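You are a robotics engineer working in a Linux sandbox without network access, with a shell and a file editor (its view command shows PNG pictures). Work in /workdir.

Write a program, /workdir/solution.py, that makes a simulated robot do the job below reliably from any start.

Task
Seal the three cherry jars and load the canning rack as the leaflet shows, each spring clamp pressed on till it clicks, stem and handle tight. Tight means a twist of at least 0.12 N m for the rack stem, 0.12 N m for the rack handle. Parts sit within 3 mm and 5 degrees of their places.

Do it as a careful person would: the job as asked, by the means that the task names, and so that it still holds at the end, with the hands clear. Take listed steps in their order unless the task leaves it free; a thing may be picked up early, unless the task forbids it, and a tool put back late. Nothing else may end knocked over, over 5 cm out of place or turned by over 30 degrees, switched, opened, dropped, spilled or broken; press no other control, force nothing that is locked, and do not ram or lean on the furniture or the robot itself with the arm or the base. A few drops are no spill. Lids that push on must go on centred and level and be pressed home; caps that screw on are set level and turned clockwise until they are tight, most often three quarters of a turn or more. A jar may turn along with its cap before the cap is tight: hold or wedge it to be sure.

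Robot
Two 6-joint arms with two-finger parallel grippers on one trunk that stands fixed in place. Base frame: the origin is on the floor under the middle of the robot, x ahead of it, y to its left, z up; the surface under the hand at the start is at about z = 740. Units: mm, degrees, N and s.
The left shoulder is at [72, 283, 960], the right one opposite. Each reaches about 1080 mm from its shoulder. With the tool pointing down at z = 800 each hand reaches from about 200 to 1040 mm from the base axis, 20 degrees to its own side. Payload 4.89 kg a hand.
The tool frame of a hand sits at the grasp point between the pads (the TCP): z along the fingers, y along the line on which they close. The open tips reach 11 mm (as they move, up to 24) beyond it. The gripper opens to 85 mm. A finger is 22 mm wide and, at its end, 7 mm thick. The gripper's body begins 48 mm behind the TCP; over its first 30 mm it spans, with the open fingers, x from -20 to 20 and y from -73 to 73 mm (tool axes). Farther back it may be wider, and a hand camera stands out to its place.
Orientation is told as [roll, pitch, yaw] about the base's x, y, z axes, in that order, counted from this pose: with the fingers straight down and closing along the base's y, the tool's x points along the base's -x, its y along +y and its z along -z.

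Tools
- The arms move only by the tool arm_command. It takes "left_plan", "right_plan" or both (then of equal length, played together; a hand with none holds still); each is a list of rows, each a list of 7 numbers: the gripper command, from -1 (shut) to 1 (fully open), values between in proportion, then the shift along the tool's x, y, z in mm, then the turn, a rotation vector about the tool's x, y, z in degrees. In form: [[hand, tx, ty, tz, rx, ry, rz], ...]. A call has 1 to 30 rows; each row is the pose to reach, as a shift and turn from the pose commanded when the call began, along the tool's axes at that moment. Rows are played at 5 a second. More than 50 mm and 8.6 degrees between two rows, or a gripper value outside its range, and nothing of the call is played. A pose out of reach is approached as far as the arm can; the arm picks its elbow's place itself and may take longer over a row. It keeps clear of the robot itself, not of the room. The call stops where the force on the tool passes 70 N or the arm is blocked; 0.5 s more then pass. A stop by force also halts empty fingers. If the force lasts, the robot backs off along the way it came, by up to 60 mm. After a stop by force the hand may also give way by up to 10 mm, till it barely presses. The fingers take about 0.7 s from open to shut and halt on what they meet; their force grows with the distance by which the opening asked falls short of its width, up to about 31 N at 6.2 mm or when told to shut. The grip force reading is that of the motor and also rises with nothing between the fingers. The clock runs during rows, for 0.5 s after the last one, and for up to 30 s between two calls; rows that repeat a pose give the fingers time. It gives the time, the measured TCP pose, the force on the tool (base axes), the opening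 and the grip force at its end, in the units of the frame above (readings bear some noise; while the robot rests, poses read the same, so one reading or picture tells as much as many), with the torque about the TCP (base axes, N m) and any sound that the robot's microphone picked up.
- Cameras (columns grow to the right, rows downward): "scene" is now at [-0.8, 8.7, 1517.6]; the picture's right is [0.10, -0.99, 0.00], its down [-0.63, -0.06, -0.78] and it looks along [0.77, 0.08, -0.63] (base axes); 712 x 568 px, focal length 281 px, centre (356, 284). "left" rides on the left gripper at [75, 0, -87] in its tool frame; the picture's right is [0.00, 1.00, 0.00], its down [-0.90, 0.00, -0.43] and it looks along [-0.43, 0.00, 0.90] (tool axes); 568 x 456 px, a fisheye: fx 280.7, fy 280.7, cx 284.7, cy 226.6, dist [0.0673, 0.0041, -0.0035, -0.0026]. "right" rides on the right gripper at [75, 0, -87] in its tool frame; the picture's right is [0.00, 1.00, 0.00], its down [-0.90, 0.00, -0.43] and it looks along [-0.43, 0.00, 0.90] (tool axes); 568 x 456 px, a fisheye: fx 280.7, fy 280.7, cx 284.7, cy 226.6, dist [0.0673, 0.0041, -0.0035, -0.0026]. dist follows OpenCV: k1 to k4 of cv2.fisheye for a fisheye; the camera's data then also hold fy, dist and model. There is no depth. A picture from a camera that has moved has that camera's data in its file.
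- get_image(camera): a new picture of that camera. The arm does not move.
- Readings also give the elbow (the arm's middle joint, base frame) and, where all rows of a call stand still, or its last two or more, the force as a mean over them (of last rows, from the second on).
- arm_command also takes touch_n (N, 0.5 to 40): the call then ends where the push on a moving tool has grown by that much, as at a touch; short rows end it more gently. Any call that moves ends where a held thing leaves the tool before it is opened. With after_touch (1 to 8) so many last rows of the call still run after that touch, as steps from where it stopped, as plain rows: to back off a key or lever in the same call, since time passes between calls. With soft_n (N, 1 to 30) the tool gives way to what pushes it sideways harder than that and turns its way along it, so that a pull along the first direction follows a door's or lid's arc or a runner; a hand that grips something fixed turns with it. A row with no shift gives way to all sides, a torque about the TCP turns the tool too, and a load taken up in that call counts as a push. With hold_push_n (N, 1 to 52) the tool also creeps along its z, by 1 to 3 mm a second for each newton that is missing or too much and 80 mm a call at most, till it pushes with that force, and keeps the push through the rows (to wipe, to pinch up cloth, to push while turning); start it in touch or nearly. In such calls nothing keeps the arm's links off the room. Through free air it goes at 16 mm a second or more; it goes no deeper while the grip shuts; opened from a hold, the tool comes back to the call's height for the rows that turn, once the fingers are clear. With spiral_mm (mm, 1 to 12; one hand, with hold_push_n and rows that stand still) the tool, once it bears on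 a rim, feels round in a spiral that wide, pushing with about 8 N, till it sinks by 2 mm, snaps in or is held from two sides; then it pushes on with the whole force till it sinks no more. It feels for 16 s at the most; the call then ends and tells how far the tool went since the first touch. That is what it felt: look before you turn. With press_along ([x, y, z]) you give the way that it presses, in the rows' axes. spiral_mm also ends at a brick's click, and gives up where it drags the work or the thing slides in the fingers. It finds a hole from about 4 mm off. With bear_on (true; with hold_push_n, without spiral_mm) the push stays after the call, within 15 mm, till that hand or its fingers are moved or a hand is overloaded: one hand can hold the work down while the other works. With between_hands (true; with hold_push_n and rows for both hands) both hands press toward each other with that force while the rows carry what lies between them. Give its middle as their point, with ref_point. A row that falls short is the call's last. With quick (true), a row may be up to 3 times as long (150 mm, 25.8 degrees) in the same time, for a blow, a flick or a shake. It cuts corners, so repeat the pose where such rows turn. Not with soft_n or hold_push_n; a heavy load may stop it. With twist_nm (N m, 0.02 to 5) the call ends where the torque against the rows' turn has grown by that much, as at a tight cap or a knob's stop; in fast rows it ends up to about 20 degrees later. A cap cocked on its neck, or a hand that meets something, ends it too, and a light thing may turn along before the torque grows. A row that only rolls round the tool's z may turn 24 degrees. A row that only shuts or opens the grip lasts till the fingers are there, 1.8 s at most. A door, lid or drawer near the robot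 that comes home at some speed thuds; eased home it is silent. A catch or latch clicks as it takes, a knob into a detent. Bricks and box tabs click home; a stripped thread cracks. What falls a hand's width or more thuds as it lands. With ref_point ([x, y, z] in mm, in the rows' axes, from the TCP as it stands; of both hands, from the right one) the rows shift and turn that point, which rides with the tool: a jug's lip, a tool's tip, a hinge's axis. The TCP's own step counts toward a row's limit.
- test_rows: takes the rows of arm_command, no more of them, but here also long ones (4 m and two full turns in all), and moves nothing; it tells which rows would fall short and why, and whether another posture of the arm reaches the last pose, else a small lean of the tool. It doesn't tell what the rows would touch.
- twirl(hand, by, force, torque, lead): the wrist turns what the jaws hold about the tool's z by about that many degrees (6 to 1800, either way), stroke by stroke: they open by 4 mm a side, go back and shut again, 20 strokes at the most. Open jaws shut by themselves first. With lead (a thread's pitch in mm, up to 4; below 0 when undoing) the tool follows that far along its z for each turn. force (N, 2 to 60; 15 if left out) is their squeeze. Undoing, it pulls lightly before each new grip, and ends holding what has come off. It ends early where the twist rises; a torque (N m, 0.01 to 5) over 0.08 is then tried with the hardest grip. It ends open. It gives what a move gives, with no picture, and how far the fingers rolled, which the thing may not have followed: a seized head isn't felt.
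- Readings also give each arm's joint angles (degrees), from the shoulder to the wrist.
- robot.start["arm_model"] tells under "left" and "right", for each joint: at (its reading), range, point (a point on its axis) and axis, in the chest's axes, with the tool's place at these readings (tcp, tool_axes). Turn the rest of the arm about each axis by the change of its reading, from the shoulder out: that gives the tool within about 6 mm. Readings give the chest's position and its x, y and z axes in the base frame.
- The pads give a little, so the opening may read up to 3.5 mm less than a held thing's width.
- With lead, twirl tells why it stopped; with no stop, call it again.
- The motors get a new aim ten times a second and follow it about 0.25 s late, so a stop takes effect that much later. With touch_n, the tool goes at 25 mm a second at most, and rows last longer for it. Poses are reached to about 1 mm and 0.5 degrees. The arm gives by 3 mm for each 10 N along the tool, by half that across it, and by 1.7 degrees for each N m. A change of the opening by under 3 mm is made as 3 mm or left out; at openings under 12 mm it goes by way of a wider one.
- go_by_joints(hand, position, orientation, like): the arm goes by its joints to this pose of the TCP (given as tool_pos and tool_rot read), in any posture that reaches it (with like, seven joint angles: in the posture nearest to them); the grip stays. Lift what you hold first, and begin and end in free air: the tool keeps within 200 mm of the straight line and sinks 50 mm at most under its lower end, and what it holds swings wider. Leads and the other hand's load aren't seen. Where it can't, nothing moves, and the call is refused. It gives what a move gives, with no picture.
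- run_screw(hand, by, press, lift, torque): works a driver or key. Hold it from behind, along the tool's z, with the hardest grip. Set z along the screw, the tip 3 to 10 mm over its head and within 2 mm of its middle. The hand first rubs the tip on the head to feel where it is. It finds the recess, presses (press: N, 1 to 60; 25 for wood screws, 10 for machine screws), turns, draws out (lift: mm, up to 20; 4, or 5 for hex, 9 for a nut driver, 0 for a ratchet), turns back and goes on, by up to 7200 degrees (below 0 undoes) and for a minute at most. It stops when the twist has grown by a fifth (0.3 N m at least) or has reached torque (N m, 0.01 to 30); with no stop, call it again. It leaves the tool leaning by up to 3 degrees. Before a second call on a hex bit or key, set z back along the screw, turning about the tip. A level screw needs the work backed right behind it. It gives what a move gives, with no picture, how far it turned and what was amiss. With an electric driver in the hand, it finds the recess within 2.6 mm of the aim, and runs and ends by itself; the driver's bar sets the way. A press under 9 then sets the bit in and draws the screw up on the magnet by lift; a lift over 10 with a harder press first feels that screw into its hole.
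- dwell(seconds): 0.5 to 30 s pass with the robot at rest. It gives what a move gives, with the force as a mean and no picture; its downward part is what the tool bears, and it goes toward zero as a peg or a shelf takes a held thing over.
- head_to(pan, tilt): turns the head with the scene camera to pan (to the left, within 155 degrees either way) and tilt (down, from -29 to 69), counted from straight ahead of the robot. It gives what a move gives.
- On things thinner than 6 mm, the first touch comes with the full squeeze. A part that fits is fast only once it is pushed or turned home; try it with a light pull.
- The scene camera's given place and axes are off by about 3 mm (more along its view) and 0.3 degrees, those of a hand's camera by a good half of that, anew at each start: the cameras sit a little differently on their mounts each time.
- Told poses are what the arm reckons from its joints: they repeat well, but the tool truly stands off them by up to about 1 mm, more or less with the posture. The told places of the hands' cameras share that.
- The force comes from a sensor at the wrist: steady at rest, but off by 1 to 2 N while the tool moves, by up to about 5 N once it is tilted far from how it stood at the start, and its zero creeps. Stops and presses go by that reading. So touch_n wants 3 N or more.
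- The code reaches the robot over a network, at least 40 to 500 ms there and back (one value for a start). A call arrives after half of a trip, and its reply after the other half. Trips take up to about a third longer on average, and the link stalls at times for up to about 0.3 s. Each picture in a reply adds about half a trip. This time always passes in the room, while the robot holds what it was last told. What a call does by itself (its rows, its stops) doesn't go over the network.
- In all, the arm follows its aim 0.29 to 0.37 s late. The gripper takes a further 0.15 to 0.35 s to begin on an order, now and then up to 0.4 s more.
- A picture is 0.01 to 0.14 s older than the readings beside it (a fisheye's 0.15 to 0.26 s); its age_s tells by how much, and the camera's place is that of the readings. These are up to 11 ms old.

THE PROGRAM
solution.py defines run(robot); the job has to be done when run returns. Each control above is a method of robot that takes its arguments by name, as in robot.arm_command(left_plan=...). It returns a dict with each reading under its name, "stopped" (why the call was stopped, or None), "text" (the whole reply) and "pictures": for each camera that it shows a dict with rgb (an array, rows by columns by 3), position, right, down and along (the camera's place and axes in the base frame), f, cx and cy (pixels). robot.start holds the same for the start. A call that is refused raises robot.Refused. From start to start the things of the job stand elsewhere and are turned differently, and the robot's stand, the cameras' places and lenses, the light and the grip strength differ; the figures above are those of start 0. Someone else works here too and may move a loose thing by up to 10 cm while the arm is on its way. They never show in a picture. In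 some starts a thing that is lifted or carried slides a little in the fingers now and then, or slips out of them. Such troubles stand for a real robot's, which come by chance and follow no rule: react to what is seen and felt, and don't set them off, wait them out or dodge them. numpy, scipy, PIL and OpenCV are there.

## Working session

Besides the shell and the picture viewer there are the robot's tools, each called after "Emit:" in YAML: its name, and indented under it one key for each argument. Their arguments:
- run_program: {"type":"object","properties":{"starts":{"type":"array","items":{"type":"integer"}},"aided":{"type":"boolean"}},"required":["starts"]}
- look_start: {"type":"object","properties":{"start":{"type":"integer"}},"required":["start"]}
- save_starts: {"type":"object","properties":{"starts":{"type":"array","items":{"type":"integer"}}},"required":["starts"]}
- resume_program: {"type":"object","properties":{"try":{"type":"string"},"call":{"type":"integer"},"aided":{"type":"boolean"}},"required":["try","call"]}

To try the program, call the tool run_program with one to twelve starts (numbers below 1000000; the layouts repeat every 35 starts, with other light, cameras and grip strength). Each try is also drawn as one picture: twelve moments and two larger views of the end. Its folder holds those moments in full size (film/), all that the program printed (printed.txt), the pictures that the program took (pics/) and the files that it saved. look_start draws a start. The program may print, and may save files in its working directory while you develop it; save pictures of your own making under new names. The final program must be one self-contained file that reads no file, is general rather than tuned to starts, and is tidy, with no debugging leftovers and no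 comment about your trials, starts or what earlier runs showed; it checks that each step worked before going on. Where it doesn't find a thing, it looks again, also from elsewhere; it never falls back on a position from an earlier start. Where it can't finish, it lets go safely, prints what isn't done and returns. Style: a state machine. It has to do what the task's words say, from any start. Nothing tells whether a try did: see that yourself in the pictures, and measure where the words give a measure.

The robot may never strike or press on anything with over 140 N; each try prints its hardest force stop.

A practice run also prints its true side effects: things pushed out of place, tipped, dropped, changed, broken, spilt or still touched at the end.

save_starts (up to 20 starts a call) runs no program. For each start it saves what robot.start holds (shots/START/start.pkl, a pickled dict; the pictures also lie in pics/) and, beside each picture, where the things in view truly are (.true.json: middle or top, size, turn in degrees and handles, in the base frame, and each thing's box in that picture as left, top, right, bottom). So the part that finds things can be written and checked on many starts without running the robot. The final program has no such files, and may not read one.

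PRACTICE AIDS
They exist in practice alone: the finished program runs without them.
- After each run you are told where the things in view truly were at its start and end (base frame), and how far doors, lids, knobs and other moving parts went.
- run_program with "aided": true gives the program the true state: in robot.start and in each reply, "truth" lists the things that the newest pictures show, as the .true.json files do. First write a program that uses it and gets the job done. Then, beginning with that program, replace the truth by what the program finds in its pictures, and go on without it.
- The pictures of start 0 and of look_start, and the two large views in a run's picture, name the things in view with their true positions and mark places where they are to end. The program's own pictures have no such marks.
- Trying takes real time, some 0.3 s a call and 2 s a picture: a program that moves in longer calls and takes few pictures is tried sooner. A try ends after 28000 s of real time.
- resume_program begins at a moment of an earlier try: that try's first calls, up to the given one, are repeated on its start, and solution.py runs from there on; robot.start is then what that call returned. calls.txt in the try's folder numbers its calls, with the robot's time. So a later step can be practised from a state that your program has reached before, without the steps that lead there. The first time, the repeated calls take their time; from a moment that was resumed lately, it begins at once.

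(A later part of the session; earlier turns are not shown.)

```bash
cd /workdir; cat src/70_bench.py
```

```text
# --------------------------------------------------------------------------- looking and handling

STOCK = {'left': {JAR: 3, RING: 3, LID: 3}, 'right': {WHEEL: 1, HANDLE: 1, STEM: 1, CLAMP: 3}}
SWEEPS = (250, 0, 0), (200, 50, -50), (200, -20, 60)    # the camera's distance, and a shift of the views
HOVER, BESIDE_RACK = 65, 180


class Bench:
    """What is known of the things on the table, and the moves that look at them and handle them."""

    def __init__(self, robot):
        self.arms = self.left, self.right = Arm(robot, 'left'), Arm(robot, 'right')
        self.active = None
        self.boards, self.rack = [], None
        self.loose = []         # parts that are not in their places
        self.mounted = []       # parts in their places, in the rack's frame
        self.sweeps, self.rounds = Counter(), 0
        self.blocked = []       # places where something was in the way of putting a part down

    # ---- what stands where

    def on_rack(self, kind=None):
        return [part.carried_by(self.rack.p, self.rack.R) for part in self.mounted if kind in (None, part.kind)]

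    def note_mounted(self, part):
        """Notes a part as being on the rack, in place of what was known of it."""
        part = part.within(self.rack.p, self.rack.R)
        same = [k for k, other in enumerate(self.mounted) if other.kind is part.kind and apart(other.p, part.p) < 25]
        if same:
            self.mounted[same[0]] = part
        else:
            self.mounted.append(part)

    def note_unmounted(self, part):
        part = part.within(self.rack.p, self.rack.R)
        self.mounted = [other for other in self.mounted if other.kind is not part.kind or apart(other.p, part.p) > 25]

    def forget(self, arm, thing):
        """Counts a part as missing, so that it is looked for anew, first of all where it was."""
        same = [other for other in self.loose if other.kind is thing.kind]
        self.loose.remove(min(same, key=lambda other: apart(other.middle, thing.middle)))
        arm.lost = thing.middle

    def missing(self, arm, kind):
        """How many parts of a kind are not accounted for."""
        return STOCK[arm.side][kind] - sum(thing.kind is kind for thing in self.mounted + self.loose)

    def relief(self, without=None):
        things = self.loose + ([self.rack] + self.on_rack() if self.rack else [])
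        carried = {arm.load.kind for arm in self.arms if arm.load} & {RACK}
        things = [thing for thing in things if thing is not without and thing.kind not in carried]
        return Relief(things, self.boards, TABLE if self.boards else TALLEST)

    def ground(self):
        return Ground(self.boards, [self.rack] + self.on_rack())

    def free_place(self, candidates, radius):
        """The first of some places on the bare table with enough room round it, or else the roomiest."""
        taken = np.vstack([thing.place(thing.kind.skin) for thing in self.loose + self.boards + [self.rack]
                           if thing is not self.rack or radius < 100] + self.blocked)
        return max(candidates, key=lambda place: min(radius, np.linalg.norm((taken - place)[:, :2], axis=1).min()))

    def spare_place(self, arm):
        """A place in front of an arm's board where a part can be put down and taken anew."""
        board = self.boards[arm is self.right]
        return self.free_place([board.p + vec(-x, y * arm.sign, 0) for x in (255, 290) for y in (0, 60, 120, -50)], 99)

    # ---- moving

    def use(self, arm):
        """Makes room for an arm by parking the other."""
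        for other in self.arms:
            if other is not arm and self.active is not arm:
                self.park(other)
        self.active = arm

    def park(self, arm):
        self.travel(arm, vec(420, 460 * arm.sign, 1000), tool_axes(0))

    def travel(self, arm, p, R, rest=0):
        """Goes to a pose, or as near over it as is free, high enough to clear all on the way.

        A load stays as low as it can; an empty hand also allows for things having been shifted.
        """
        relief = self.relief()
        poses = [(arm.p, arm.R)] + arm.line((arm.p, arm.R), (p, R), 15)
        far = not arm.load and (apart(arm.p, p) > 15 or angle_apart(arm.R, R) > 20)
        shiftable = [thing for thing in self.loose
                     if far and thing.kind is not STEM and any(apart(thing.p, q) < 220 for q, _ in poses)]
        floor = max([BOARD_TOP] + [thing.place(thing.kind.skin)[:, 2].max() for thing in shiftable]) + 10
        lowest, level = 0, 0
        for q, Q in poses:
            points = carried_points(arm, q, Q)
            lowest = q[2] + 14 - relief.headroom(points, 14)
            level = max(level, lowest, q[2] + floor - points[:, 2].min())
        p = at_height(p, max(p[2], lowest))
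        if level > arm.p[2] + 2:
            arm.move(arm.within_reach(at_height(arm.p, level), arm.R))
        if level > p[2] + 2:
            arm.move(arm.within_reach(at_height(p, level), R), R)
        arm.move(p, R, rest=rest)

    def come_to_rack(self, arm, p, R):
        """Carries the load to the rack's side and up to a pose's height. Tells whether the rack is still in its place."""
        if apart(arm.p, self.rack.p) < BESIDE_RACK - 40:
            return True
        inward = unit(at_height(self.rack.p - arm.p, 0))
        beside = self.rack.p - BESIDE_RACK * inward
        turned = (turn(Z, angle) @ R for angle in sorted(range(-180, 180, 10), key=abs))
        seeing = (Q for Q in turned if angle_between(at_height(Q[:, 0], 0), inward) < 118)
        R = next((Q for Q in seeing if arm.reaches(at_height(beside, p[2]), Q, 6)), R)
        self.travel(arm, at_height(beside, arm.p[2]), R)
        arm.move(at_height(beside, max(p[2], arm.p[2])), rest=2)
        return shows_rack(arm.picture(), self.rack)

    # ---- looking

    def look(self, arm, point, distance=170, yaw=None):
        self.use(arm)
        self.travel(arm, *view_pose(arm, point, self.relief(), distance, yaw), rest=2)
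        return arm.picture()

    def sweep(self, arm):
        """Pictures of an arm's side of the table, taken from other places each time."""
        distance, ahead, outward = SWEEPS[self.sweeps[arm] % len(SWEEPS)]
        self.sweeps[arm] += 1
        self.use(arm)
        arm.jaws(OPEN)
        xs = 470, 590, 710, 830, 930
        outer, inner = (470, 250) if arm is self.left else (-290, -70)
        points = [vec(x, outer, TABLE) for x in xs] + [vec(x, inner, TABLE) for x in xs[::-1]]
        return [self.look(arm, point + vec(ahead, outward * arm.sign, 0), distance, 0) for point in points]

    def look_round(self, arm, point, radius, count, distance):
        """Pictures from round about a point, taken from other places each time."""
        self.use(arm)
        arm.jaws(OPEN)
        self.rounds += 1
        return [self.look(arm, point + offset, distance) for offset in circle(radius, 0, count, 37 * self.rounds)]

    def side_of(self, arm):
        x, y, _ = self.boards[arm is self.right].p
        ys = sorted((y + 280 * arm.sign, y - 400 * arm.sign))
        return vec(x - 370, ys[0]), vec(x + 275, ys[1])

    def take_stock(self, pictures):
        """Finds the parts on one arm's side."""
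        arm = pictures[0].arm
        for kind, count in STOCK[arm.side].items():
            found = find(kind, count, pictures, self.ground(), self.loose + [self.rack], self.side_of(arm))
            self.loose += [thing for thing in found[:count] if thing.score > kind.least_score]

    def search(self, arm, kind):
        """Looks for missing parts: where one was lost, over the arm's side of the table, and round the rack."""
        distance = 200 if kind in (RING, LID, CLAMP) else 250
        lost, arm.lost = arm.lost, None
        if lost is not None:
            lost = at_height(lost, TABLE)
            self.pick_out(kind, self.look_round(arm, lost, 55, 4, distance), (lost - 170, lost + 170))
        if self.missing(arm, kind):
            self.pick_out(kind, self.sweep(arm), self.side_of(arm))
        if self.missing(arm, kind):
            self.pick_out(kind, self.look_round(arm, self.rack.p, 110, 6, distance + 20), (self.rack.p - 330, self.rack.p + 330))

    def pick_out(self, kind, pictures, area):
        """Notes those missing parts that the pictures show and two closer looks bear out."""
        arm = pictures[0].arm
        count = self.missing(arm, kind)
        for thing in find(kind, count, pictures, self.ground(), self.loose + self.on_rack(kind), area)[:count + 2]:
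            if self.missing(arm, kind):
                self.loose.append(thing)
                closer = [self.look_closely(arm, thing), self.look_closely(arm, thing, 45 * arm.R[:, 1])]
                seen = self.look_anew(thing, closer)
                if seen is None or seen.score < kind.least_score:
                    self.loose.pop()

    def follow_rack(self, pictures, guess=None):
        """Brings the rack's pose up to date, and tells whether the pictures allowed that."""
        rack = fit_rack(pictures, guess or self.rack)
        if rack:
            self.rack = posed(RACK, at_height(rack.p, PLATE_TOP), self.rack.yaw + wrap(rack.yaw - self.rack.yaw, 120))
        return rack is not None

    def locate_rack(self, arm):
        """Finds the rack where it last was, or else round about. Returns the pictures that show it."""
        pictures = [self.look(arm, self.rack.p, 210)]
        if self.follow_rack(pictures):
            return pictures
        for offsets in ([], [(-70, 0), (70, 0)], [(0, -90), (0, 90)]):
            pictures += [self.look(arm, self.rack.p + vec(x, y, 0), 280) for x, y in offsets]
            if self.follow_rack(pictures, spot_rack(pictures, self.rack.p - 240, self.rack.p + 240)):
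                return pictures
        raise Failed('the rack is not to be seen')

    def calibrate(self, arm):
        """Finds how a hand's camera sits on its mount, from views of the rack's holes."""
        self.locate_rack(arm)
        views = (-150, 170), (-80, 200), (0, 150), (70, 200), (140, 160)
        pictures = [self.look(arm, self.rack.p + 25 * heading(2 * yaw), distance, yaw) for yaw, distance in views]
        if not fit_rack(pictures, self.rack, calibrate=True):
            raise Failed(f'the {arm.side} camera does not make out the rack')

    def inspect(self, arm, kind, skip):
        """Looks closely at a part of a kind, skipping some of the handiest, and searches anew if it is gone."""
        for _ in range(3):
            known = [thing for thing in self.loose if thing.kind is kind]
            if not known:
                break
            known.sort(key=lambda thing: apart(thing.p, self.rack.p) + 200 * (thing.p[0] > self.boards[0].p[0] - 220))
            thing = known[0 if apart(known[0].middle, self.rack.p) < 150 and skip < 3 else skip % len(known)]
            pictures = [self.look_closely(arm, thing)]
            seen = self.look_anew(thing, pictures)
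            if seen:
                return seen, pictures
            self.forget(arm, thing)
            self.search(arm, kind)
        raise Failed(f'no {kind.name} is to be found')

    def look_closely(self, arm, thing, aside=0.0):
        self.use(arm)
        if arm.width != OPEN:
            arm.jaws(OPEN)
        return self.look(arm, thing.middle + aside, 190 if thing.kind in (JAR, STEM, WHEEL) else 160)

    def look_anew(self, thing, pictures):
        """Brings a loose thing's pose up to date. None if the newest picture does not show it there."""
        ground = self.ground()
        seen = max(refit(thing, pictures, ground, 8), examine(thing, pictures, ground), key=score_of)
        if agreement(seen, pictures[-1:]) < 0.85 * thing.kind.least_score:
            return None
        self.loose[self.loose.index(thing)] = seen
        return seen

    # ---- taking and putting down

    def plan(self, arm, thing, goals, lean):
        """A grip that brings a thing to one of the goals, or else nearer to that: upright, or to where there is room.

        Returns the grip, and the thing's own direction that is then to point up on the table (None for the goals).
        """
        relief = self.relief(without=thing)
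        options = grips(arm, thing, relief)
        if thing.tilt < 4 or thing.kind in (STEM, RING):
            for grip in options:
                if grip.hold.mounts and lean_at(grip.load, goals[0]) <= lean and best_goal(arm, grip.load, grip.hold, goals, relief):
                    return grip, None
        place = self.spare_place(arm)
        for upright in (False,) if thing.kind is STEM else (True, False):
            ways = [(grip, up) for grip in options for up in ([Z] if upright else sideways(grip.load))]
            leans = [angle_between(grip.load.R @ up, -Z) for grip, up in ways]
            for k in np.argsort([grip.cost + 0.5 * lean for (grip, _), lean in zip(ways, leans)]):
                grip, up = ways[k]
                if leans[k] < 58 and best_goal(arm, grip.load, grip.hold, stood_on(grip.load, place, up), relief):
                    return grip, up
        raise Failed(f'there is no room to take the {thing.kind.name}')

    def fetch(self, arm, kind, goals, lean, skip):
        """Takes a part so that it can go to one of the goals, putting it down and taking it anew if need be."""
        for _ in range(6):
            thing, pictures = self.inspect(arm, kind, skip)
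            try:
                up = self.take(arm, thing, pictures, goals, lean)
            finally:
                self.forget(arm, thing)
            if up is None:
                return
            self.put_aside(arm, up)
            skip = 0
        raise Failed(f'the {kind.name} cannot be taken the right way')

    def take(self, arm, thing, pictures, goals, lean):
        """Hovers over a thing until a new picture leaves the plan as it is, and takes it. Returns the plan's direction."""
        name = thing.kind.name
        grip, up = self.plan(arm, thing, goals, lean)
        for _ in range(3):
            self.hover(arm, grip)
            pictures.append(arm.picture())
            thing = self.look_anew(thing, pictures) or self.look_anew(thing, pictures + [self.look_closely(arm, thing)])
            if thing is None:
                raise Failed(f'the {name} is no longer where it was')
            last, (grip, up) = grip, self.plan(arm, thing, goals, lean)
            if grip.hold is last.hold and apart(grip.p, last.p) < 8 and angle_apart(grip.R, last.R) < 20:
                break
        self.grasp(arm, grip)
        return up

    def hover(self, arm, grip):
        if arm.width != grip.hold.opening:
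            arm.jaws(grip.hold.opening)
        self.travel(arm, grip.p + HOVER * Z, grip.R, rest=2)

    def grasp(self, arm, grip):
        """Comes straight down on a grip, shuts the fingers and lifts the thing off."""
        thing = grip.load.carried_by(grip.p, grip.R)
        name = thing.kind.name
        self.hover(arm, grip)
        if arm.feel_down(grip.p + 12 * Z, grip.R, 5, 5):
            raise Failed(f'the fingers met something on their way to the {name}')
        outward = unit(at_height(grip.p - thing.middle, 0))
        for shift in (0, 0.8, 1.6) if thing.kind is RING else (0,):     # a ring's tab hardly stands out from the rails
            p = grip.p + shift * outward
            arm.line_up(at_height(p, arm.p[2]), grip.R, 0.3 if shift else 0.5)
            if not arm.feel_down(p - grip.further * Z, grip.R, 2, 3.5) or arm.p[2] < p[2] + 2:
                break
            arm.move(arm.p + 6 * Z)
        else:
            raise Failed(f'the fingers met something beside the {name}')
        arm.jaws(0)
        if not max(1, grip.hold.width - 4.5) < arm.opening < grip.hold.width + 5:
            raise Failed(f'the fingers did not close on the {name}')
        arm.load, arm.hold = thing.within(arm.p, arm.R), grip.hold
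        arm.load.p[1] = grip.load.p[1]
        arm.move(arm.p + 30 * Z, step=6)

    def touch_down(self, arm, goals):
        """Brings the load down toward one of some poses on the table until it or a fingertip touches."""
        relief, name = self.relief(), arm.load.kind.name
        raised = ([goal.moved(rise * Z) for goal in goals] for rise in (0, 3, 8))
        goal = next(filter(None, (best_goal(arm, arm.load, arm.hold, poses, relief) for poses in raised)), None)
        if goal is None:
            raise Failed(f'there is no room to put the {name} down')
        p, R = tool_for(arm.load, goal)
        early = 10 + SLIDES.get(arm.load.kind, 0)
        self.travel(arm, p + (early + 10) * Z, R)
        if arm.feel_down(p + early * Z, R, 5, 5) or not arm.feel_down(p - 12 * Z, R, 2, 3.5):
            self.blocked.append(goal.middle)
            raise Failed(f'the {name} does not meet the table where it should')
        return goal

    def put_aside(self, arm, up):
        """Puts the load down with this direction of its own pointing up; an upright stem goes back into its socket."""
        place = self.boards[1].place(SOCKET_AT) if arm.load.kind is STEM and up is Z else self.spare_place(arm)
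        goal = self.touch_down(arm, stood_on(arm.load, place, up))
        self.release(arm)
        self.loose.append(goal)

    def measure_stem(self, arm):
        """Finds how the stem hangs in the fingers: how low by touching the table, and how slanted by a picture."""
        goal = self.touch_down(arm, stood_on(arm.load, self.spare_place(arm), Z))
        stem = Thing(STEM, at_height(goal.p, TABLE), goal.R).within(arm.p, arm.R)
        arm.move(arm.p + 25 * Z, step=10, rest=2)
        stem, pictures, closing = stem.carried_by(arm.p, arm.R), [arm.picture()], arm.R[:, 1]
        axes = np.column_stack([np.cross(closing, Z), closing, Z])
        seen = max((fit(stem.moved(shift * axes[:, 0], turn(closing, slant)), pictures, (4, 0.3, 0.1, 1, 6, 1), 8, axes)
                    for shift in (-6, 0, 6) for slant in (-20, -10, 0, 10, 20)), key=score_of)
        arm.load = seen.within(arm.p, arm.R)

    def release(self, arm):
        arm.jaws(arm.hold.opening)
        arm.move(arm.p + 20 * Z, step=10)
        arm.move(arm.p + (HOVER - 20) * Z, rest=2)


def sideways(load):
    """A load's own directions that may point up when it lies on its side."""
    up = Y if load.kind is CLAMP else unit(np.cross(Z, load.R[1]))
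    return [] if load.kind in (RING, LID, WHEEL) else [up, -up]
```

```bash
cd /workdir; cat src/80_job.py; cat exp/dev.py; cat exp/x_drop.py
```

```text
# --------------------------------------------------------------------------- the job

class State(Enum):
    SURVEY = 'finding the things on the table'
    RACK = 'setting the rack within reach'
    CAMERAS = 'checking the cameras'
    STEM = 'setting the stem on the rack'
    STEM_TIGHT = 'screwing the stem tight'
    JARS = 'seating the jars'
    RINGS = 'laying the rings on'
    LIDS = 'putting the lids on'
    CLAMP = 'setting the clamps on'
    CLICK = 'pressing the clamps home'
    WHEEL = 'putting the wheel on'
    HANDLE = 'setting the handle on'
    HANDLE_TIGHT = 'screwing the handle tight'
    CHECK = 'checking the loaded rack'
    DONE = 'done'
    REVIEW = 'looking the rack over after a mishap'


@dataclass
class Fitting:
    """How a part goes into its place."""
    height: float       # of its foot over the rack's plate as it is let go
    rim: float          # how much higher it stops when it misses
    yaws: range         # how it may be turned on the rack
    peg: bool = False   # whether it must be felt to go onto a thread, rather than finding its own way
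    lean: float = 21    # how far the hand may lean


FITTINGS = {STEM: Fitting(10.5, 6.5, range(0, 360, 20), peg=True, lean=56),
            JAR: Fitting(0, 11.5, range(0, 360, 15)),
            RING: Fitting(66, 7.5, range(1)),
            LID: Fitting(68, 6, range(0, 360, 15)),
            CLAMP: Fitting(57, 21, range(90, 360, 180)),
            WHEEL: Fitting(91.5, 21.5, range(30, 360, 60), peg=True),
            HANDLE: Fitting(108, 5, range(0, 360, 20), peg=True, lean=1)}
SCREWED_HEIGHTS = {STEM: 5, HANDLE: 103.5}
# Where a part that meets a rim is tried next: along the pads, and across them.
FEELING_ROUND = 1.15 * np.array([(0, 0), (1, 0), (-1, 0), (0, 1), (0, -1), (2, 0), (-2, 0), (1, 1), (-1, -1), (1, -1),
                                 (-1, 1), (3, 0), (-3, 0), (0, 2), (0, -2), (2, 1), (-2, -1), (2, -1), (-2, 1)])
LOADING = {State.JARS: (JAR, 3), State.RINGS: (RING, 3), State.LIDS: (LID, 3), State.CLAMP: (CLAMP, 3),
           State.WHEEL: (WHEEL, 1), State.HANDLE: (HANDLE, 1)}
COVERS = {RING: LID, LID: CLAMP, WHEEL: HANDLE}     # parts that lie loose until another holds them down
TIGHT = 0.25    # N m
TRIES = 6       # for each single step


class Job:
    """The state machine: each state does one step, checks it, and names the state that follows."""

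    def __init__(self, robot):
        self.robot, self.bench = robot, Bench(robot)
        self.state, self.failures = State.SURVEY, Counter()
        self.clamps_home = self.clicks_before = 0
        self.steps = {State.SURVEY: self.survey, State.RACK: self.bring_rack, State.CAMERAS: self.check_cameras,
                      State.STEM: self.set_stem, State.STEM_TIGHT: self.screw_stem, State.JARS: self.seat_jar,
                      State.RINGS: self.lay_ring, State.LIDS: self.put_lid, State.CLAMP: self.set_clamp,
                      State.CLICK: self.press_clamp, State.WHEEL: self.put_wheel, State.HANDLE: self.set_handle,
                      State.HANDLE_TIGHT: self.screw_handle, State.CHECK: self.check, State.REVIEW: self.review}

    def run(self):
        while self.state is not State.DONE and self.failures[self.step] < TRIES:
            step = self.step
            if not self.attempt(self.advance):
                self.failures[step] += 1
                self.recover()
        if self.state is not State.DONE:
            states = list(State)
            first = self.next_load() if self.state is State.REVIEW else self.state
            print('Not done:', ', '.join(state.value for state in states[states.index(first):states.index(State.DONE)]))
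        for arm in self.bench.arms:
            self.attempt(self.bench.park, arm)

    @property
    def step(self):
        return self.state, len(self.bench.mounted)

    def advance(self):
        self.state = self.steps[self.state]()

    def attempt(self, action, *arguments):
        try:
            action(*arguments)
        except (Failed, self.robot.Refused) as trouble:
            print(f'While {self.state.value}: {trouble}.')
            return False
        return True

    def recover(self):
        """Puts down whatever the working hand holds, lifts the hand clear, and has the rack looked over."""
        arm = self.bench.active
        if arm and not (arm.load and arm.load.kind is not RACK and self.attempt(self.put_back, arm)):
            self.attempt(self.let_go, arm)
        if self.state in LOADING and self.uncovered():
            self.state = State.REVIEW

    def put_back(self, arm):
        arm.move(arm.p + 30 * Z, step=10)
        ups = [Z] + sideways(arm.load)
        self.bench.put_aside(arm, min(ups, key=lambda up: angle_between(arm.load.R @ up, -Z) - 15 * up[2]))

    def let_go(self, arm):
        """Lowers the load onto whatever is under it, opens the fingers if they hold anything, and goes up."""
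        if arm.load:
            arm.lost = arm.held.middle
            arm.feel_down(arm.p + (TABLE - 5 - arm.held.place(arm.load.kind.skin)[:, 2].min()) * Z, arm.R, 4, 5)
        if arm.width == 0 and arm.opening > 1:
            arm.jaws(min(OPEN, max(arm.opening + 10, 13)))
        arm.load = None
        arm.move(arm.within_reach(arm.p + 50 * Z, arm.R), step=12)

    def next_load(self):
        """The first state whose parts are not all on the rack."""
        return next(state for state, (kind, count) in LOADING.items() if len(self.bench.on_rack(kind)) < count)

    def uncovered(self):
        """The parts on the rack that nothing holds down yet."""
        bench = self.bench
        return [part for kind, cover in COVERS.items() for part in bench.on_rack(kind)
                if all(apart(part.p, other.p) > 25 for other in bench.on_rack(cover))]

    # ---- states

    def survey(self):
        bench = self.bench
        sides = [bench.sweep(arm) for arm in (bench.right, bench.left)]
        pictures = sides[0] + sides[1]
        boards = spot_boards(pictures)
        rack = spot_rack(pictures, (450, -250), (1050, 350))
        if not boards or not rack:
            raise Failed('the boards or the rack are not to be seen')
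        bench.boards, bench.rack, bench.loose = boards, rack, []
        for side in sides:
            bench.take_stock(side)
        return State.RACK

    def bring_rack(self):
        """Sets the rack where both hands can stand upright over it, with one seat straight ahead."""
        bench = self.bench
        arm = min(bench.arms, key=lambda arm: apart(arm.base, bench.rack.p))
        bench.locate_rack(arm)
        middle = (bench.boards[0].p + bench.boards[1].p) / 2
        place = bench.free_place([middle + vec(-x, y, 0) for x in (220, 255, 290) for y in (0, -30, 30, -60, 60)], 150)
        goals = [posed(RACK, at_height(place, PLATE_TOP), yaw) for yaw in (0, 120, 240)]
        if apart(bench.rack.p, place) < 25 and abs(wrap(bench.rack.yaw, 120)) < 8:
            return State.CAMERAS
        relief = bench.relief(without=bench.rack)
        usable = (grip for grip in grips(arm, bench.rack, relief) if best_goal(arm, grip.load, grip.hold, goals, relief))
        grip = next(usable, None)
        if grip is None:
            raise Failed('there is no room to take the rack')
        bench.hover(arm, grip)
        before = bench.rack
        if not bench.follow_rack([arm.picture()]):
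            raise Failed('the rack is no longer where it was')
        grip.p += bench.rack.p - before.p
        bench.grasp(arm, grip)
        bench.rack = bench.touch_down(arm, goals)
        bench.release(arm)
        return State.RACK

    def check_cameras(self):
        for arm in self.bench.arms:
            self.bench.calibrate(arm)
        return State.STEM

    def set_stem(self):
        self.mount(self.bench.right, STEM)
        return State.STEM_TIGHT

    def screw_stem(self):
        return State.JARS if self.screw(self.bench.right, STEM, 60) else State.STEM

    def seat_jar(self):
        self.mount(self.bench.left, JAR)
        return self.next_load()

    def lay_ring(self):
        self.mount(self.bench.left, RING)
        return self.next_load()

    def put_lid(self):
        self.mount(self.bench.left, LID)
        return self.next_load()

    def set_clamp(self):
        self.clicks_before = self.bench.right.clicks
        self.mount(self.bench.right, CLAMP)
        return State.CLICK

    def press_clamp(self):
        """Presses the newest clamp down with shut fingers until it clicks; one that will not is set on anew."""
        bench, arm = self.bench, self.bench.right
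        if len(bench.on_rack(CLAMP)) == self.clamps_home:
            return State.CLAMP
        if arm.clicks == self.clicks_before:
            if self.failures[self.step]:
                self.confirm(arm, [], anew=self.failures[self.step] % 2 == 0)
            self.press(arm, bench.on_rack(CLAMP)[-1])
        self.clamps_home += 1
        return self.next_load()

    def put_wheel(self):
        self.mount(self.bench.right, WHEEL)
        return State.HANDLE

    def set_handle(self):
        self.mount(self.bench.right, HANDLE)
        return State.HANDLE_TIGHT

    def screw_handle(self):
        return State.CHECK if self.screw(self.bench.right, HANDLE, 36) else State.HANDLE

    def check(self):
        bench = self.bench
        pictures = bench.locate_rack(bench.right)
        wheel, = bench.on_rack(WHEEL)
        seen = fit(wheel, pictures, (1, 1, 1, 1, 1, 10), 8)
        if abs(wrap(seen.yaw - wheel.yaw, 60)) > 5:
            print('Not done: the wheel has turned along with the handle.')
        return State.DONE

    def review(self):
        """Sees that nothing was knocked out of its place; what was, is put on anew."""
        bench, arm = self.bench, self.bench.active
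        pictures = bench.look_round(arm, bench.rack.p, 45, 3, 250)
        if not bench.follow_rack(pictures):
            pictures = bench.locate_rack(arm)
        for part in self.uncovered():
            if not self.sits(arm, part, pictures):
                print(f'A {part.kind.name} has been knocked out of its place.')
        return self.next_load()

    # ---- fitting parts

    def next_seat(self, kind):
        """The number of the first seat that has no part of a kind."""
        parts = self.bench.on_rack(kind)
        return next(k for k, seat in enumerate(self.bench.rack.place(SEATS)) if all(apart(part.p, seat) > 25 for part in parts))

    def goals(self, kind):
        """The poses that the next part of a kind may have: on the stem, in a seat, or on that seat's jar."""
        bench, fitting = self.bench, FITTINGS[kind]
        seat = self.next_seat(kind)
        place = bench.rack.p if fitting.peg else bench.rack.place(SEATS[seat]) if kind is JAR else bench.on_rack(JAR)[seat].p
        outward = 120 * seat if kind is RING else 0
        return [Thing(kind, at_height(place, PLATE_TOP + fitting.height), bench.rack.R @ turn(Z, outward + yaw))
                for yaw in fitting.yaws]

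    def mount(self, arm, kind):
        """Fetches a part, lowers it into its place, lets go, and sees that it sits there."""
        bench = self.bench
        if bench.missing(arm, kind):
            bench.search(arm, kind)
        pictures = bench.locate_rack(arm)
        bench.fetch(arm, kind, self.goals(kind), FITTINGS[kind].lean, self.failures[self.step])
        for tries in (5, len(FEELING_ROUND), len(FEELING_ROUND))[:3 if kind is STEM else 2]:
            goal = self.aim(arm, kind, pictures)
            if self.insert(arm, goal, tries):
                bench.release(arm)
                bench.note_mounted(goal)
                self.confirm(arm, [arm.picture()])
                return
            arm.move(arm.p + 35 * Z, step=12)
            pictures = []
            if kind is STEM:
                bench.measure_stem(arm)
        raise Failed(f'the {kind.name} does not go into its place')

    def aim(self, arm, kind, pictures):
        """Brings the load over its place, and returns that place as seen from there and in earlier pictures of the rack."""
        bench = self.bench
        for again in (not pictures, True):
            if again:
                pictures = bench.locate_rack(arm)
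            goals = self.goals(kind)
            goal = best_goal(arm, arm.load, arm.hold, goals, bench.relief())
            if goal is None:
                raise Failed(f'there is no room to fit the {kind.name}')
            p, R = tool_for(arm.load, goal)
            p = p + (FITTINGS[kind].rim + 18) * Z
            if again or bench.come_to_rack(arm, p, R):
                bench.travel(arm, p, R, rest=2)
                pictures = pictures + [arm.picture()]
                if shows_rack(pictures[-1], bench.rack) and bench.follow_rack(pictures):
                    break
        if kind in (RING, LID, CLAMP):
            bench.note_mounted(fit(bench.on_rack(JAR)[self.next_seat(kind)], pictures, (1, 1, 0.05, 0.1, 0.1, 0.1), 4))
        return self.goals(kind)[goals.index(goal)]

    def insert(self, arm, goal, tries):
        """Lowers the load into its place, trying a little beside where it meets a rim. Tells whether it is in.

        A part that has slid in the fingers touches early everywhere, but still least early in its place.
        """
        fitting = FITTINGS[goal.kind]
        p, R = tool_for(arm.load, goal)
        places = p + FEELING_ROUND[:tries] @ np.array([np.cross(R[:, 1], Z), R[:, 1]])
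        arm.move(at_height(p, arm.p[2]), R)
        if arm.feel_down(p + (fitting.rim + 11) * Z, R, 5, 5):
            return False
        gaps = []
        for place in places:
            gaps.append(self.probe(arm, place, R, fitting.rim))
            if gaps[-1] is None or gaps[-1] < fitting.rim / 2:
                return gaps[-1] is not None
            if np.ptp(gaps) > 0.6 * fitting.rim:
                break
        if fitting.peg and np.ptp(gaps) <= 0.6 * fitting.rim:
            return False
        gap = gaps[-1] if gaps[-1] < min(gaps) + 1 else self.probe(arm, places[np.argmin(gaps)], R, fitting.rim)
        return gap is not None and gap < min(gaps) + 2

    def probe(self, arm, p, R, rim):
        """Lowers the tool onto a pose from clear above the rim. Returns how early it touched, or None if it did not."""
        if arm.p[2] < p[2] + rim + 8:
            arm.move(at_height(arm.p, min(arm.p[2] + rim + 3, p[2] + rim + 11)), step=10)
        arm.line_up(at_height(p, arm.p[2]), R)
        return arm.p[2] - p[2] if arm.feel_down(p - 5 * Z, R) else None

    def confirm(self, arm, pictures, anew=False):
        """Sees that the newest part sits in its place."""
        bench = self.bench
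        pictures = pictures + [bench.look(arm, bench.on_rack()[-1].middle)]
        if not bench.follow_rack(pictures):
            pictures = bench.locate_rack(arm)
        part = bench.on_rack()[-1]
        if not self.sits(arm, part, pictures, anew):
            raise Failed(f'the {part.kind.name} does not sit right')

    def sits(self, arm, part, pictures, anew=False):
        """Whether pictures show a part in its place. One that is not, or is to be set anew, counts as loose again."""
        bench = self.bench
        spun = [part.moved(0, turn(Z, angle)) for angle in ((0, 20, 40) if part.kind is STEM else (0,))]
        seated = max((fit(guess, pictures, (1, 1, 1, 0.1, 0.1, 3), 4) for guess in spun), key=score_of)
        askew = [part.moved(4 * Z, turn(heading(angle), 12)) for angle in range(0, 360, 90)]
        if part.kind in (RING, WHEEL):
            askew += [part.moved(0, turn(Z, angle)) for angle in (-24, -12, 12, 24)]
        seen = max((fit(guess, pictures, (5, 5, 5, 10, 10, 10), 8) for guess in [part] + askew), key=score_of)
        turned = abs(wrap(seen.yaw - part.yaw, 60 if part.kind is WHEEL else 360)) > 4 and part.kind in (RING, CLAMP, WHEEL)
        shifted_off = np.linalg.norm(seen.middle - part.middle) > 4 or seen.tilt > 7
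        if max(seen.score, seated.score) < 0.85 * part.kind.least_score:
            arm.lost = part.middle
        elif anew or turned or shifted_off and seen.score > 1.15 * seated.score:
            bench.loose.append(seen)
        else:
            if part.kind is CLAMP:
                bench.note_mounted(part.moved(0.5 * at_height(seated.p - part.p, 0)))
            elif part.kind is STEM:
                bench.note_mounted(Thing(STEM, part.p, seated.R))
            return True
        bench.note_unmounted(part)
        return False

    def press(self, arm, clamp):
        arm.jaws(0)
        R = min((tool_axes(clamp.yaw + angle) for angle in (0, 180)), key=lambda R: abs(arm.roll(clamp.p, R)))
        p = clamp.place(30.5 * Z) + tip_reach(0) * Z
        self.bench.travel(arm, p, R)
        arm.line_up(at_height(p, arm.p[2]), R, 0.6)
        if not arm.feel_down(p - 6 * Z, R):
            raise Failed('the fingers do not find the clamp')
        for force in (36, 51):
            if arm.clicks == self.clicks_before:
                arm.press(force)
        arm.move(arm.p + 40 * Z, step=10)
        if arm.clicks == self.clicks_before:
            raise Failed('the clamp does not click')

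    def screw(self, arm, kind, period):
        """Turns a part clockwise, stroke by stroke, until it is tight. False if it is no longer in its place."""
        bench = self.bench
        if not bench.on_rack(kind):
            return False
        if self.failures[self.step]:
            self.confirm(arm, [])
        part, = bench.on_rack(kind)
        hold = kind.holds[0]
        p = part.place(vec(*hold.point)) + (tip_reach(hold.width) - hold.depths[0]) * Z
        yaw, turned = part.yaw, 0
        arm.jaws(hold.opening)
        for stroke in range(12):
            start = min((tool_axes(yaw + angle) for angle in range(0, 360, period)),
                        key=lambda R: (arm.roll(p, R) + 166) % 360)
            if stroke == 0:
                bench.travel(arm, p, start)
                if arm.feel_down(p, start, 4, 5):
                    raise Failed(f'the fingers met something on their way to the {kind.name}')
            else:
                arm.move(p, start)
            arm.line_up(p, start, 0.5)
            arm.jaws(0)
            if abs(arm.opening - hold.width) > 4:
                raise Failed(f'the fingers did not close on the {kind.name}')
            if kind is STEM and arm.opening > hold.width + 1.2:
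                yaw += 21
            else:
                roll = arm.roll(arm.p, arm.R)
                arm.play([(np.zeros(3), angle * Z) for angle in np.linspace(0, 160 - roll, 23)[1:]],
                         hold_push_n=12, twist_nm=0.15)
                turned += arm.roll(arm.p, arm.R) - roll
                if ('torque' in arm.stopped or turned > 1700) and self.tighten(arm):
                    arm.hold = hold
                    bench.release(arm)
                    bench.note_mounted(Thing(kind, at_height(part.p, PLATE_TOP + SCREWED_HEIGHTS[kind]), part.R))
                    return True
                yaw = bearing(-arm.R[:, 0])
            arm.jaws(hold.opening)
        raise Failed(f'the {kind.name} does not get tight')

    def tighten(self, arm):
        """Turns slowly on, pressing down so that the rack stays put. Tells whether the twist has grown tight."""
        for _ in range(12):
            arm.play([STILL] * 2 + [(np.zeros(3), 0.8 * Z)] * 3, hold_push_n=30)
            if arm.moment[2] > TIGHT:
                return True
        return False


def run(robot):
    Job(robot).run()


# ---- development logging
import pickle as _pk, time as _tm, traceback as _tb
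np.set_printoptions(precision=1,suppress=True,linewidth=220)
class _D: calls=0; t=0; truth={}; pics=[]; f=None; job=None
def log(*a):
    if _D.f is None: _D.f=open('log.txt','w')
    print('%4d'%_D.calls,*[round(x,2) if isinstance(x,float) else x for x in a],file=_D.f,flush=True)
class _Spy:
    def __init__(s,r): s._r=r; s.start=r.start; s.Refused=r.Refused
    def __getattr__(s,n):
        def f(**k):
            r=getattr(s._r,n)(**k); _D.calls+=1; _D.t=r.get('time',_D.t); _D.last=r
            if 'heard' in r.get('text',''): log('  HEARD',r['text'].split('heard')[1][:60].split('\n')[0])
            if r.get('stopped') and 'as much as was asked' not in r['stopped']: log('  STOP',r['stopped'][:80])
            return r
        return f
def _d(t): return 'None' if t is None else '%s %s t%.0f y%.0f s%.2f'%(t.kind.name,t.p,t.tilt,t.yaw,t.score)
def _wrap(cls,name,after=None,before=None):
    old=getattr(cls,name)
    def new(*a,**k):
        if before: before(*a,**k)
        r=old(*a,**k)
        if after: after(r,*a,**k)
        return r
    setattr(cls,name,new)
def _pic(r,arm):
    d=dict(_D.last['pictures'][arm.side]); d.pop('rgb'); r.n=len(_D.pics); _D.P=r
    _D.pics.append(dict(data=d,side=arm.side,p=arm.p,R=arm.R,opening=arm.opening,lens=arm.lens,call=_D.calls,truth=_D.last.get('truth'),
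        png=cv2.imencode('.jpg',r.rgb,[cv2.IMWRITE_JPEG_QUALITY,97,cv2.IMWRITE_JPEG_SAMPLING_FACTOR,cv2.IMWRITE_JPEG_SAMPLING_FACTOR_444])[1],
        held=arm.load and (arm.load.kind.name,arm.held.p,arm.held.R)))
_wrap(Arm,'picture',_pic)
_fnd=find
def find(k,c,P,g,o,a):
    r=_fnd(k,c,P,g,o,a); log('find #%d-%d'%(P[0].n,P[-1].n),k.name,c,' '.join('%d@%d,%d,%d'%(t.score*100,*t.middle) for t in r[:5])); return r
_wrap(Arm,'jaws',lambda r,a,w:w==0 and setattr(_D,'op',a.opening))
_wrap(Bench,'calibrate',lambda r,b,a:log('lens',a.side,a.lens[:3],a.lens[3:]*10))
_wrap(Bench,'look_anew',lambda r,b,t,P:log(' seen #%d'%P[-1].n,_d(r) if r else 'NOT '+_d(t)))
_wrap(Bench,'grasp',lambda r,b,a,g:log(' grasped op %.1f'%a.opening,'err',a.p-g.p),lambda b,a,g:log('GRASP',g.load.kind.name,'hold',[h is g.hold for h in g.load.kind.holds].index(True),'lean %.0f cost %.0f roll %.0f'%(angle_between(g.R[:,2],-Z),g.cost,a.roll(g.p,g.R))))
_wrap(Bench,'release',None,lambda b,a:log(' release',_d(a.held) if a.load else a.p,'lean %.0f'%angle_between(a.R[:,2],-Z),'F',a.force))
_wrap(Arm,'feel_down',lambda r,a,p,*x:r and log('  touch',a.held.p if a.load else a.p,'short %.1f'%(a.p[2]-p[2])))
def _sits(self,arm,g,pictures,anew=False):
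    global fit
    old=fit; F=[]
    def f(*a,**k): F.append(old(*a,**k)); return F[-1]
    fit=f
    try: ok=_sits0(self,arm,g,pictures,anew)
    finally: fit=old
    n=3 if g.kind is STEM else 1; s=max(F[:n],key=score_of); r=max(F[n:],key=score_of)
    log(' confirm' if self.state is not State.REVIEW else ' review','#%d'%(len(_D.pics)-1),g.kind.name,'OK' if ok else 'BAD','seated %.2f'%s.score,s.p-g.p,'free %.2f'%r.score,r.middle-g.middle,'t%.0f dyaw %.0f'%(r.tilt,wrap(r.yaw-g.yaw)),'rack',self.bench.rack.p[:2],'%.0f'%self.bench.rack.yaw)
    return ok
_sits0=Job.sits; Job.sits=_sits
_wrap(Job,'insert',lambda r,j,a,g,t:r or log(' insert FAILED'),lambda j,a,g,t:log('INSERT #%d'%(len(_D.pics)-1),_d(g),'jar',[m for m in j.bench.mounted if m.kind is JAR][j.next_seat(g.kind)].p[:2]-SEATS[j.next_seat(g.kind)][:2] if g.kind in(RING,LID,CLAMP) else ''))
_wrap(Bench,'come_to_rack',lambda r,b,a,p,R:r or log(' doorstep NOT seen #%d'%(len(_D.pics)-1)))
_wrap(Bench,'locate_rack',None,lambda b,a:a.load and log(' locate with load'))
_wrap(Job,'probe',lambda r,j,a,p,R,rim:log('  probe gap',r,'off',(a.p-p)[:2]))
_wrap(Bench,'measure_stem',lambda r,b,a:log(' measured',_d(a.held)))
_wrap(Job,'check',lambda r,j:log(' check',_d(fit(j.bench.on_rack(WHEEL)[0],[_D.P],(1,1,1,1,1,10),8)),'want',_d(j.bench.on_rack(WHEEL)[0])))
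def _play(r,a,poses,**o):
    if 'hold_push_n' in o: log('  push',o['hold_push_n'],'rows',len(poses),a.p,'roll %.0f'%a.roll(a.p,a.R),'F',a.force,'M',np.round(a.moment*100),'op %.1f'%a.opening)
_wrap(Arm,'play',_play)
def print(*a,**k):
    import builtins
    if 'file' not in k: log('PRINT',*a,'op',getattr(_D,'op',0),*[x.p for x in [_D.job.bench.active] if x])
    builtins.print(*a,**k)
_K={k.name:k for k in(JAR,RING,LID,CLAMP,WHEEL,HANDLE,STEM,RACK)}; _CK={}
def _ck(job,st):
    b=job.bench; e=lambda L:[(t.kind.name,t.p,t.R) for t in L]
    _CK[_D.calls]=dict(state=st.name,boards=e(b.boards),rack=b.rack and e([b.rack]),loose=e(b.loose),mounted=e(b.mounted),lens=[a.lens for a in b.arms],width=[a.width for a in b.arms],active=b.active and b.active.side,
        lost=[a.lost for a in b.arms],clamps_home=job.clamps_home)
    _pk.dump(_CK,open('ck.pkl','wb')); log('==',st.name,'t %.0f'%_D.t)
RESUME=None
def run(robot):
    job=_D.job=Job(_Spy(robot))
    for st,f in list(job.steps.items()): job.steps[st]=lambda st=st,f=f:(_ck(job,st),f())[1]
    if RESUME:
        import glob; c=_pk.load(open(glob.glob('/workdir/runs/%s/ck.pkl'%RESUME[0])[0],'rb'))[RESUME[1]]; b=job.bench; u=lambda L:[Thing(_K[n],p,R) for n,p,R in L]
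        b.boards=[Thing(k,p,R) for k,(n,p,R) in zip((BOARD,PARTS_BOARD),c['boards'])]; b.rack=u(c['rack'])[0]; b.loose=u(c['loose']); b.mounted=u(c['mounted'])
        for a,l,w in zip(b.arms,c['lens'],c['width']):
            a.lens,a.width=l,w
            if a.side==c['active']: b.active=a
        for a,l in zip(b.arms,c.get('lost',[None]*2)): a.lost=l
        job.clamps_home=c.get('clamps_home',3); job.state=State[c['state']]; _D.calls=RESUME[1]
    try: job.run()
    finally:
        log('END t %.0f pics %d cpu %.0f'%(_D.t,len(_D.pics),_tm.process_time())); _pk.dump(_D.pics,open('pics.pkl','wb'))

# practice only: lets go of parts at a random moment of their carry, to exercise the recovery
import builtins as _bi
_rng=np.random.default_rng(int(abs(_tm.time()*1e6))%2**31); TRIES=4
_todo={k:set(_rng.choice(n,m,replace=False).tolist()) for k,n,m,pr in ((STEM,1,1,.7),(JAR,3,1,.9),(RING,3,1,.2),(LID,3,1,1),(CLAMP,4,2,1),(WHEEL,1,1,.9),(HANDLE,1,1,.9)) if _rng.random()<pr}
_n=Counter(); _cd=None
def _armed(r,b,a,g):
    global _cd
    k=g.load.kind; _cd=int(_rng.integers(0,38)) if _n[k] in _todo.get(k,()) else None; _n[k]+=1
_wrap(Bench,'grasp',_armed)
def _less(r,a):
    global _cd
    if _cd is not None: _cd=max(0,_cd-4)
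_wrap(Arm,'picture',_less)
_play0=Arm.play
def _play1(a,poses,**o):
    global _cd
    if not a.load or a.width>0: _cd=None
    if _cd is None: return _play0(a,poses,**o)
    if _cd>=len(poses): _cd=max(0,_cd-len(poses)-3); return _play0(a,poses,**o)
    k,_cd=_cd,None; w=min(85,a.opening+7); poses=poses[:k+5]
    rows=[[-1. if i<k else w/42.5-1,*map(float,s),*map(float,r)] for i,(s,r) in enumerate(poses)]
    a.read(a.robot.arm_command(**{f'{a.side}_plan':rows},**o)); log('DROP',_d(a.held),'r %.0f'%apart(a.held.middle,_D.job.bench.rack.p),'rack',_D.job.bench.rack.p[:2])
    name=a.load.kind.name; a.lost=a.held.middle; a.jaws(w); raise Failed('dropped '+name)
Arm.play=_play1
def print(*a,**k):
    if 'file' in k or 'Not done' in a[0]: _bi.print(*a,**k)
    if 'file' not in k: log('PRINT',*a,'op',getattr(_D,'op',0),*[x.p for x in [_D.job.bench.active] if x])
```

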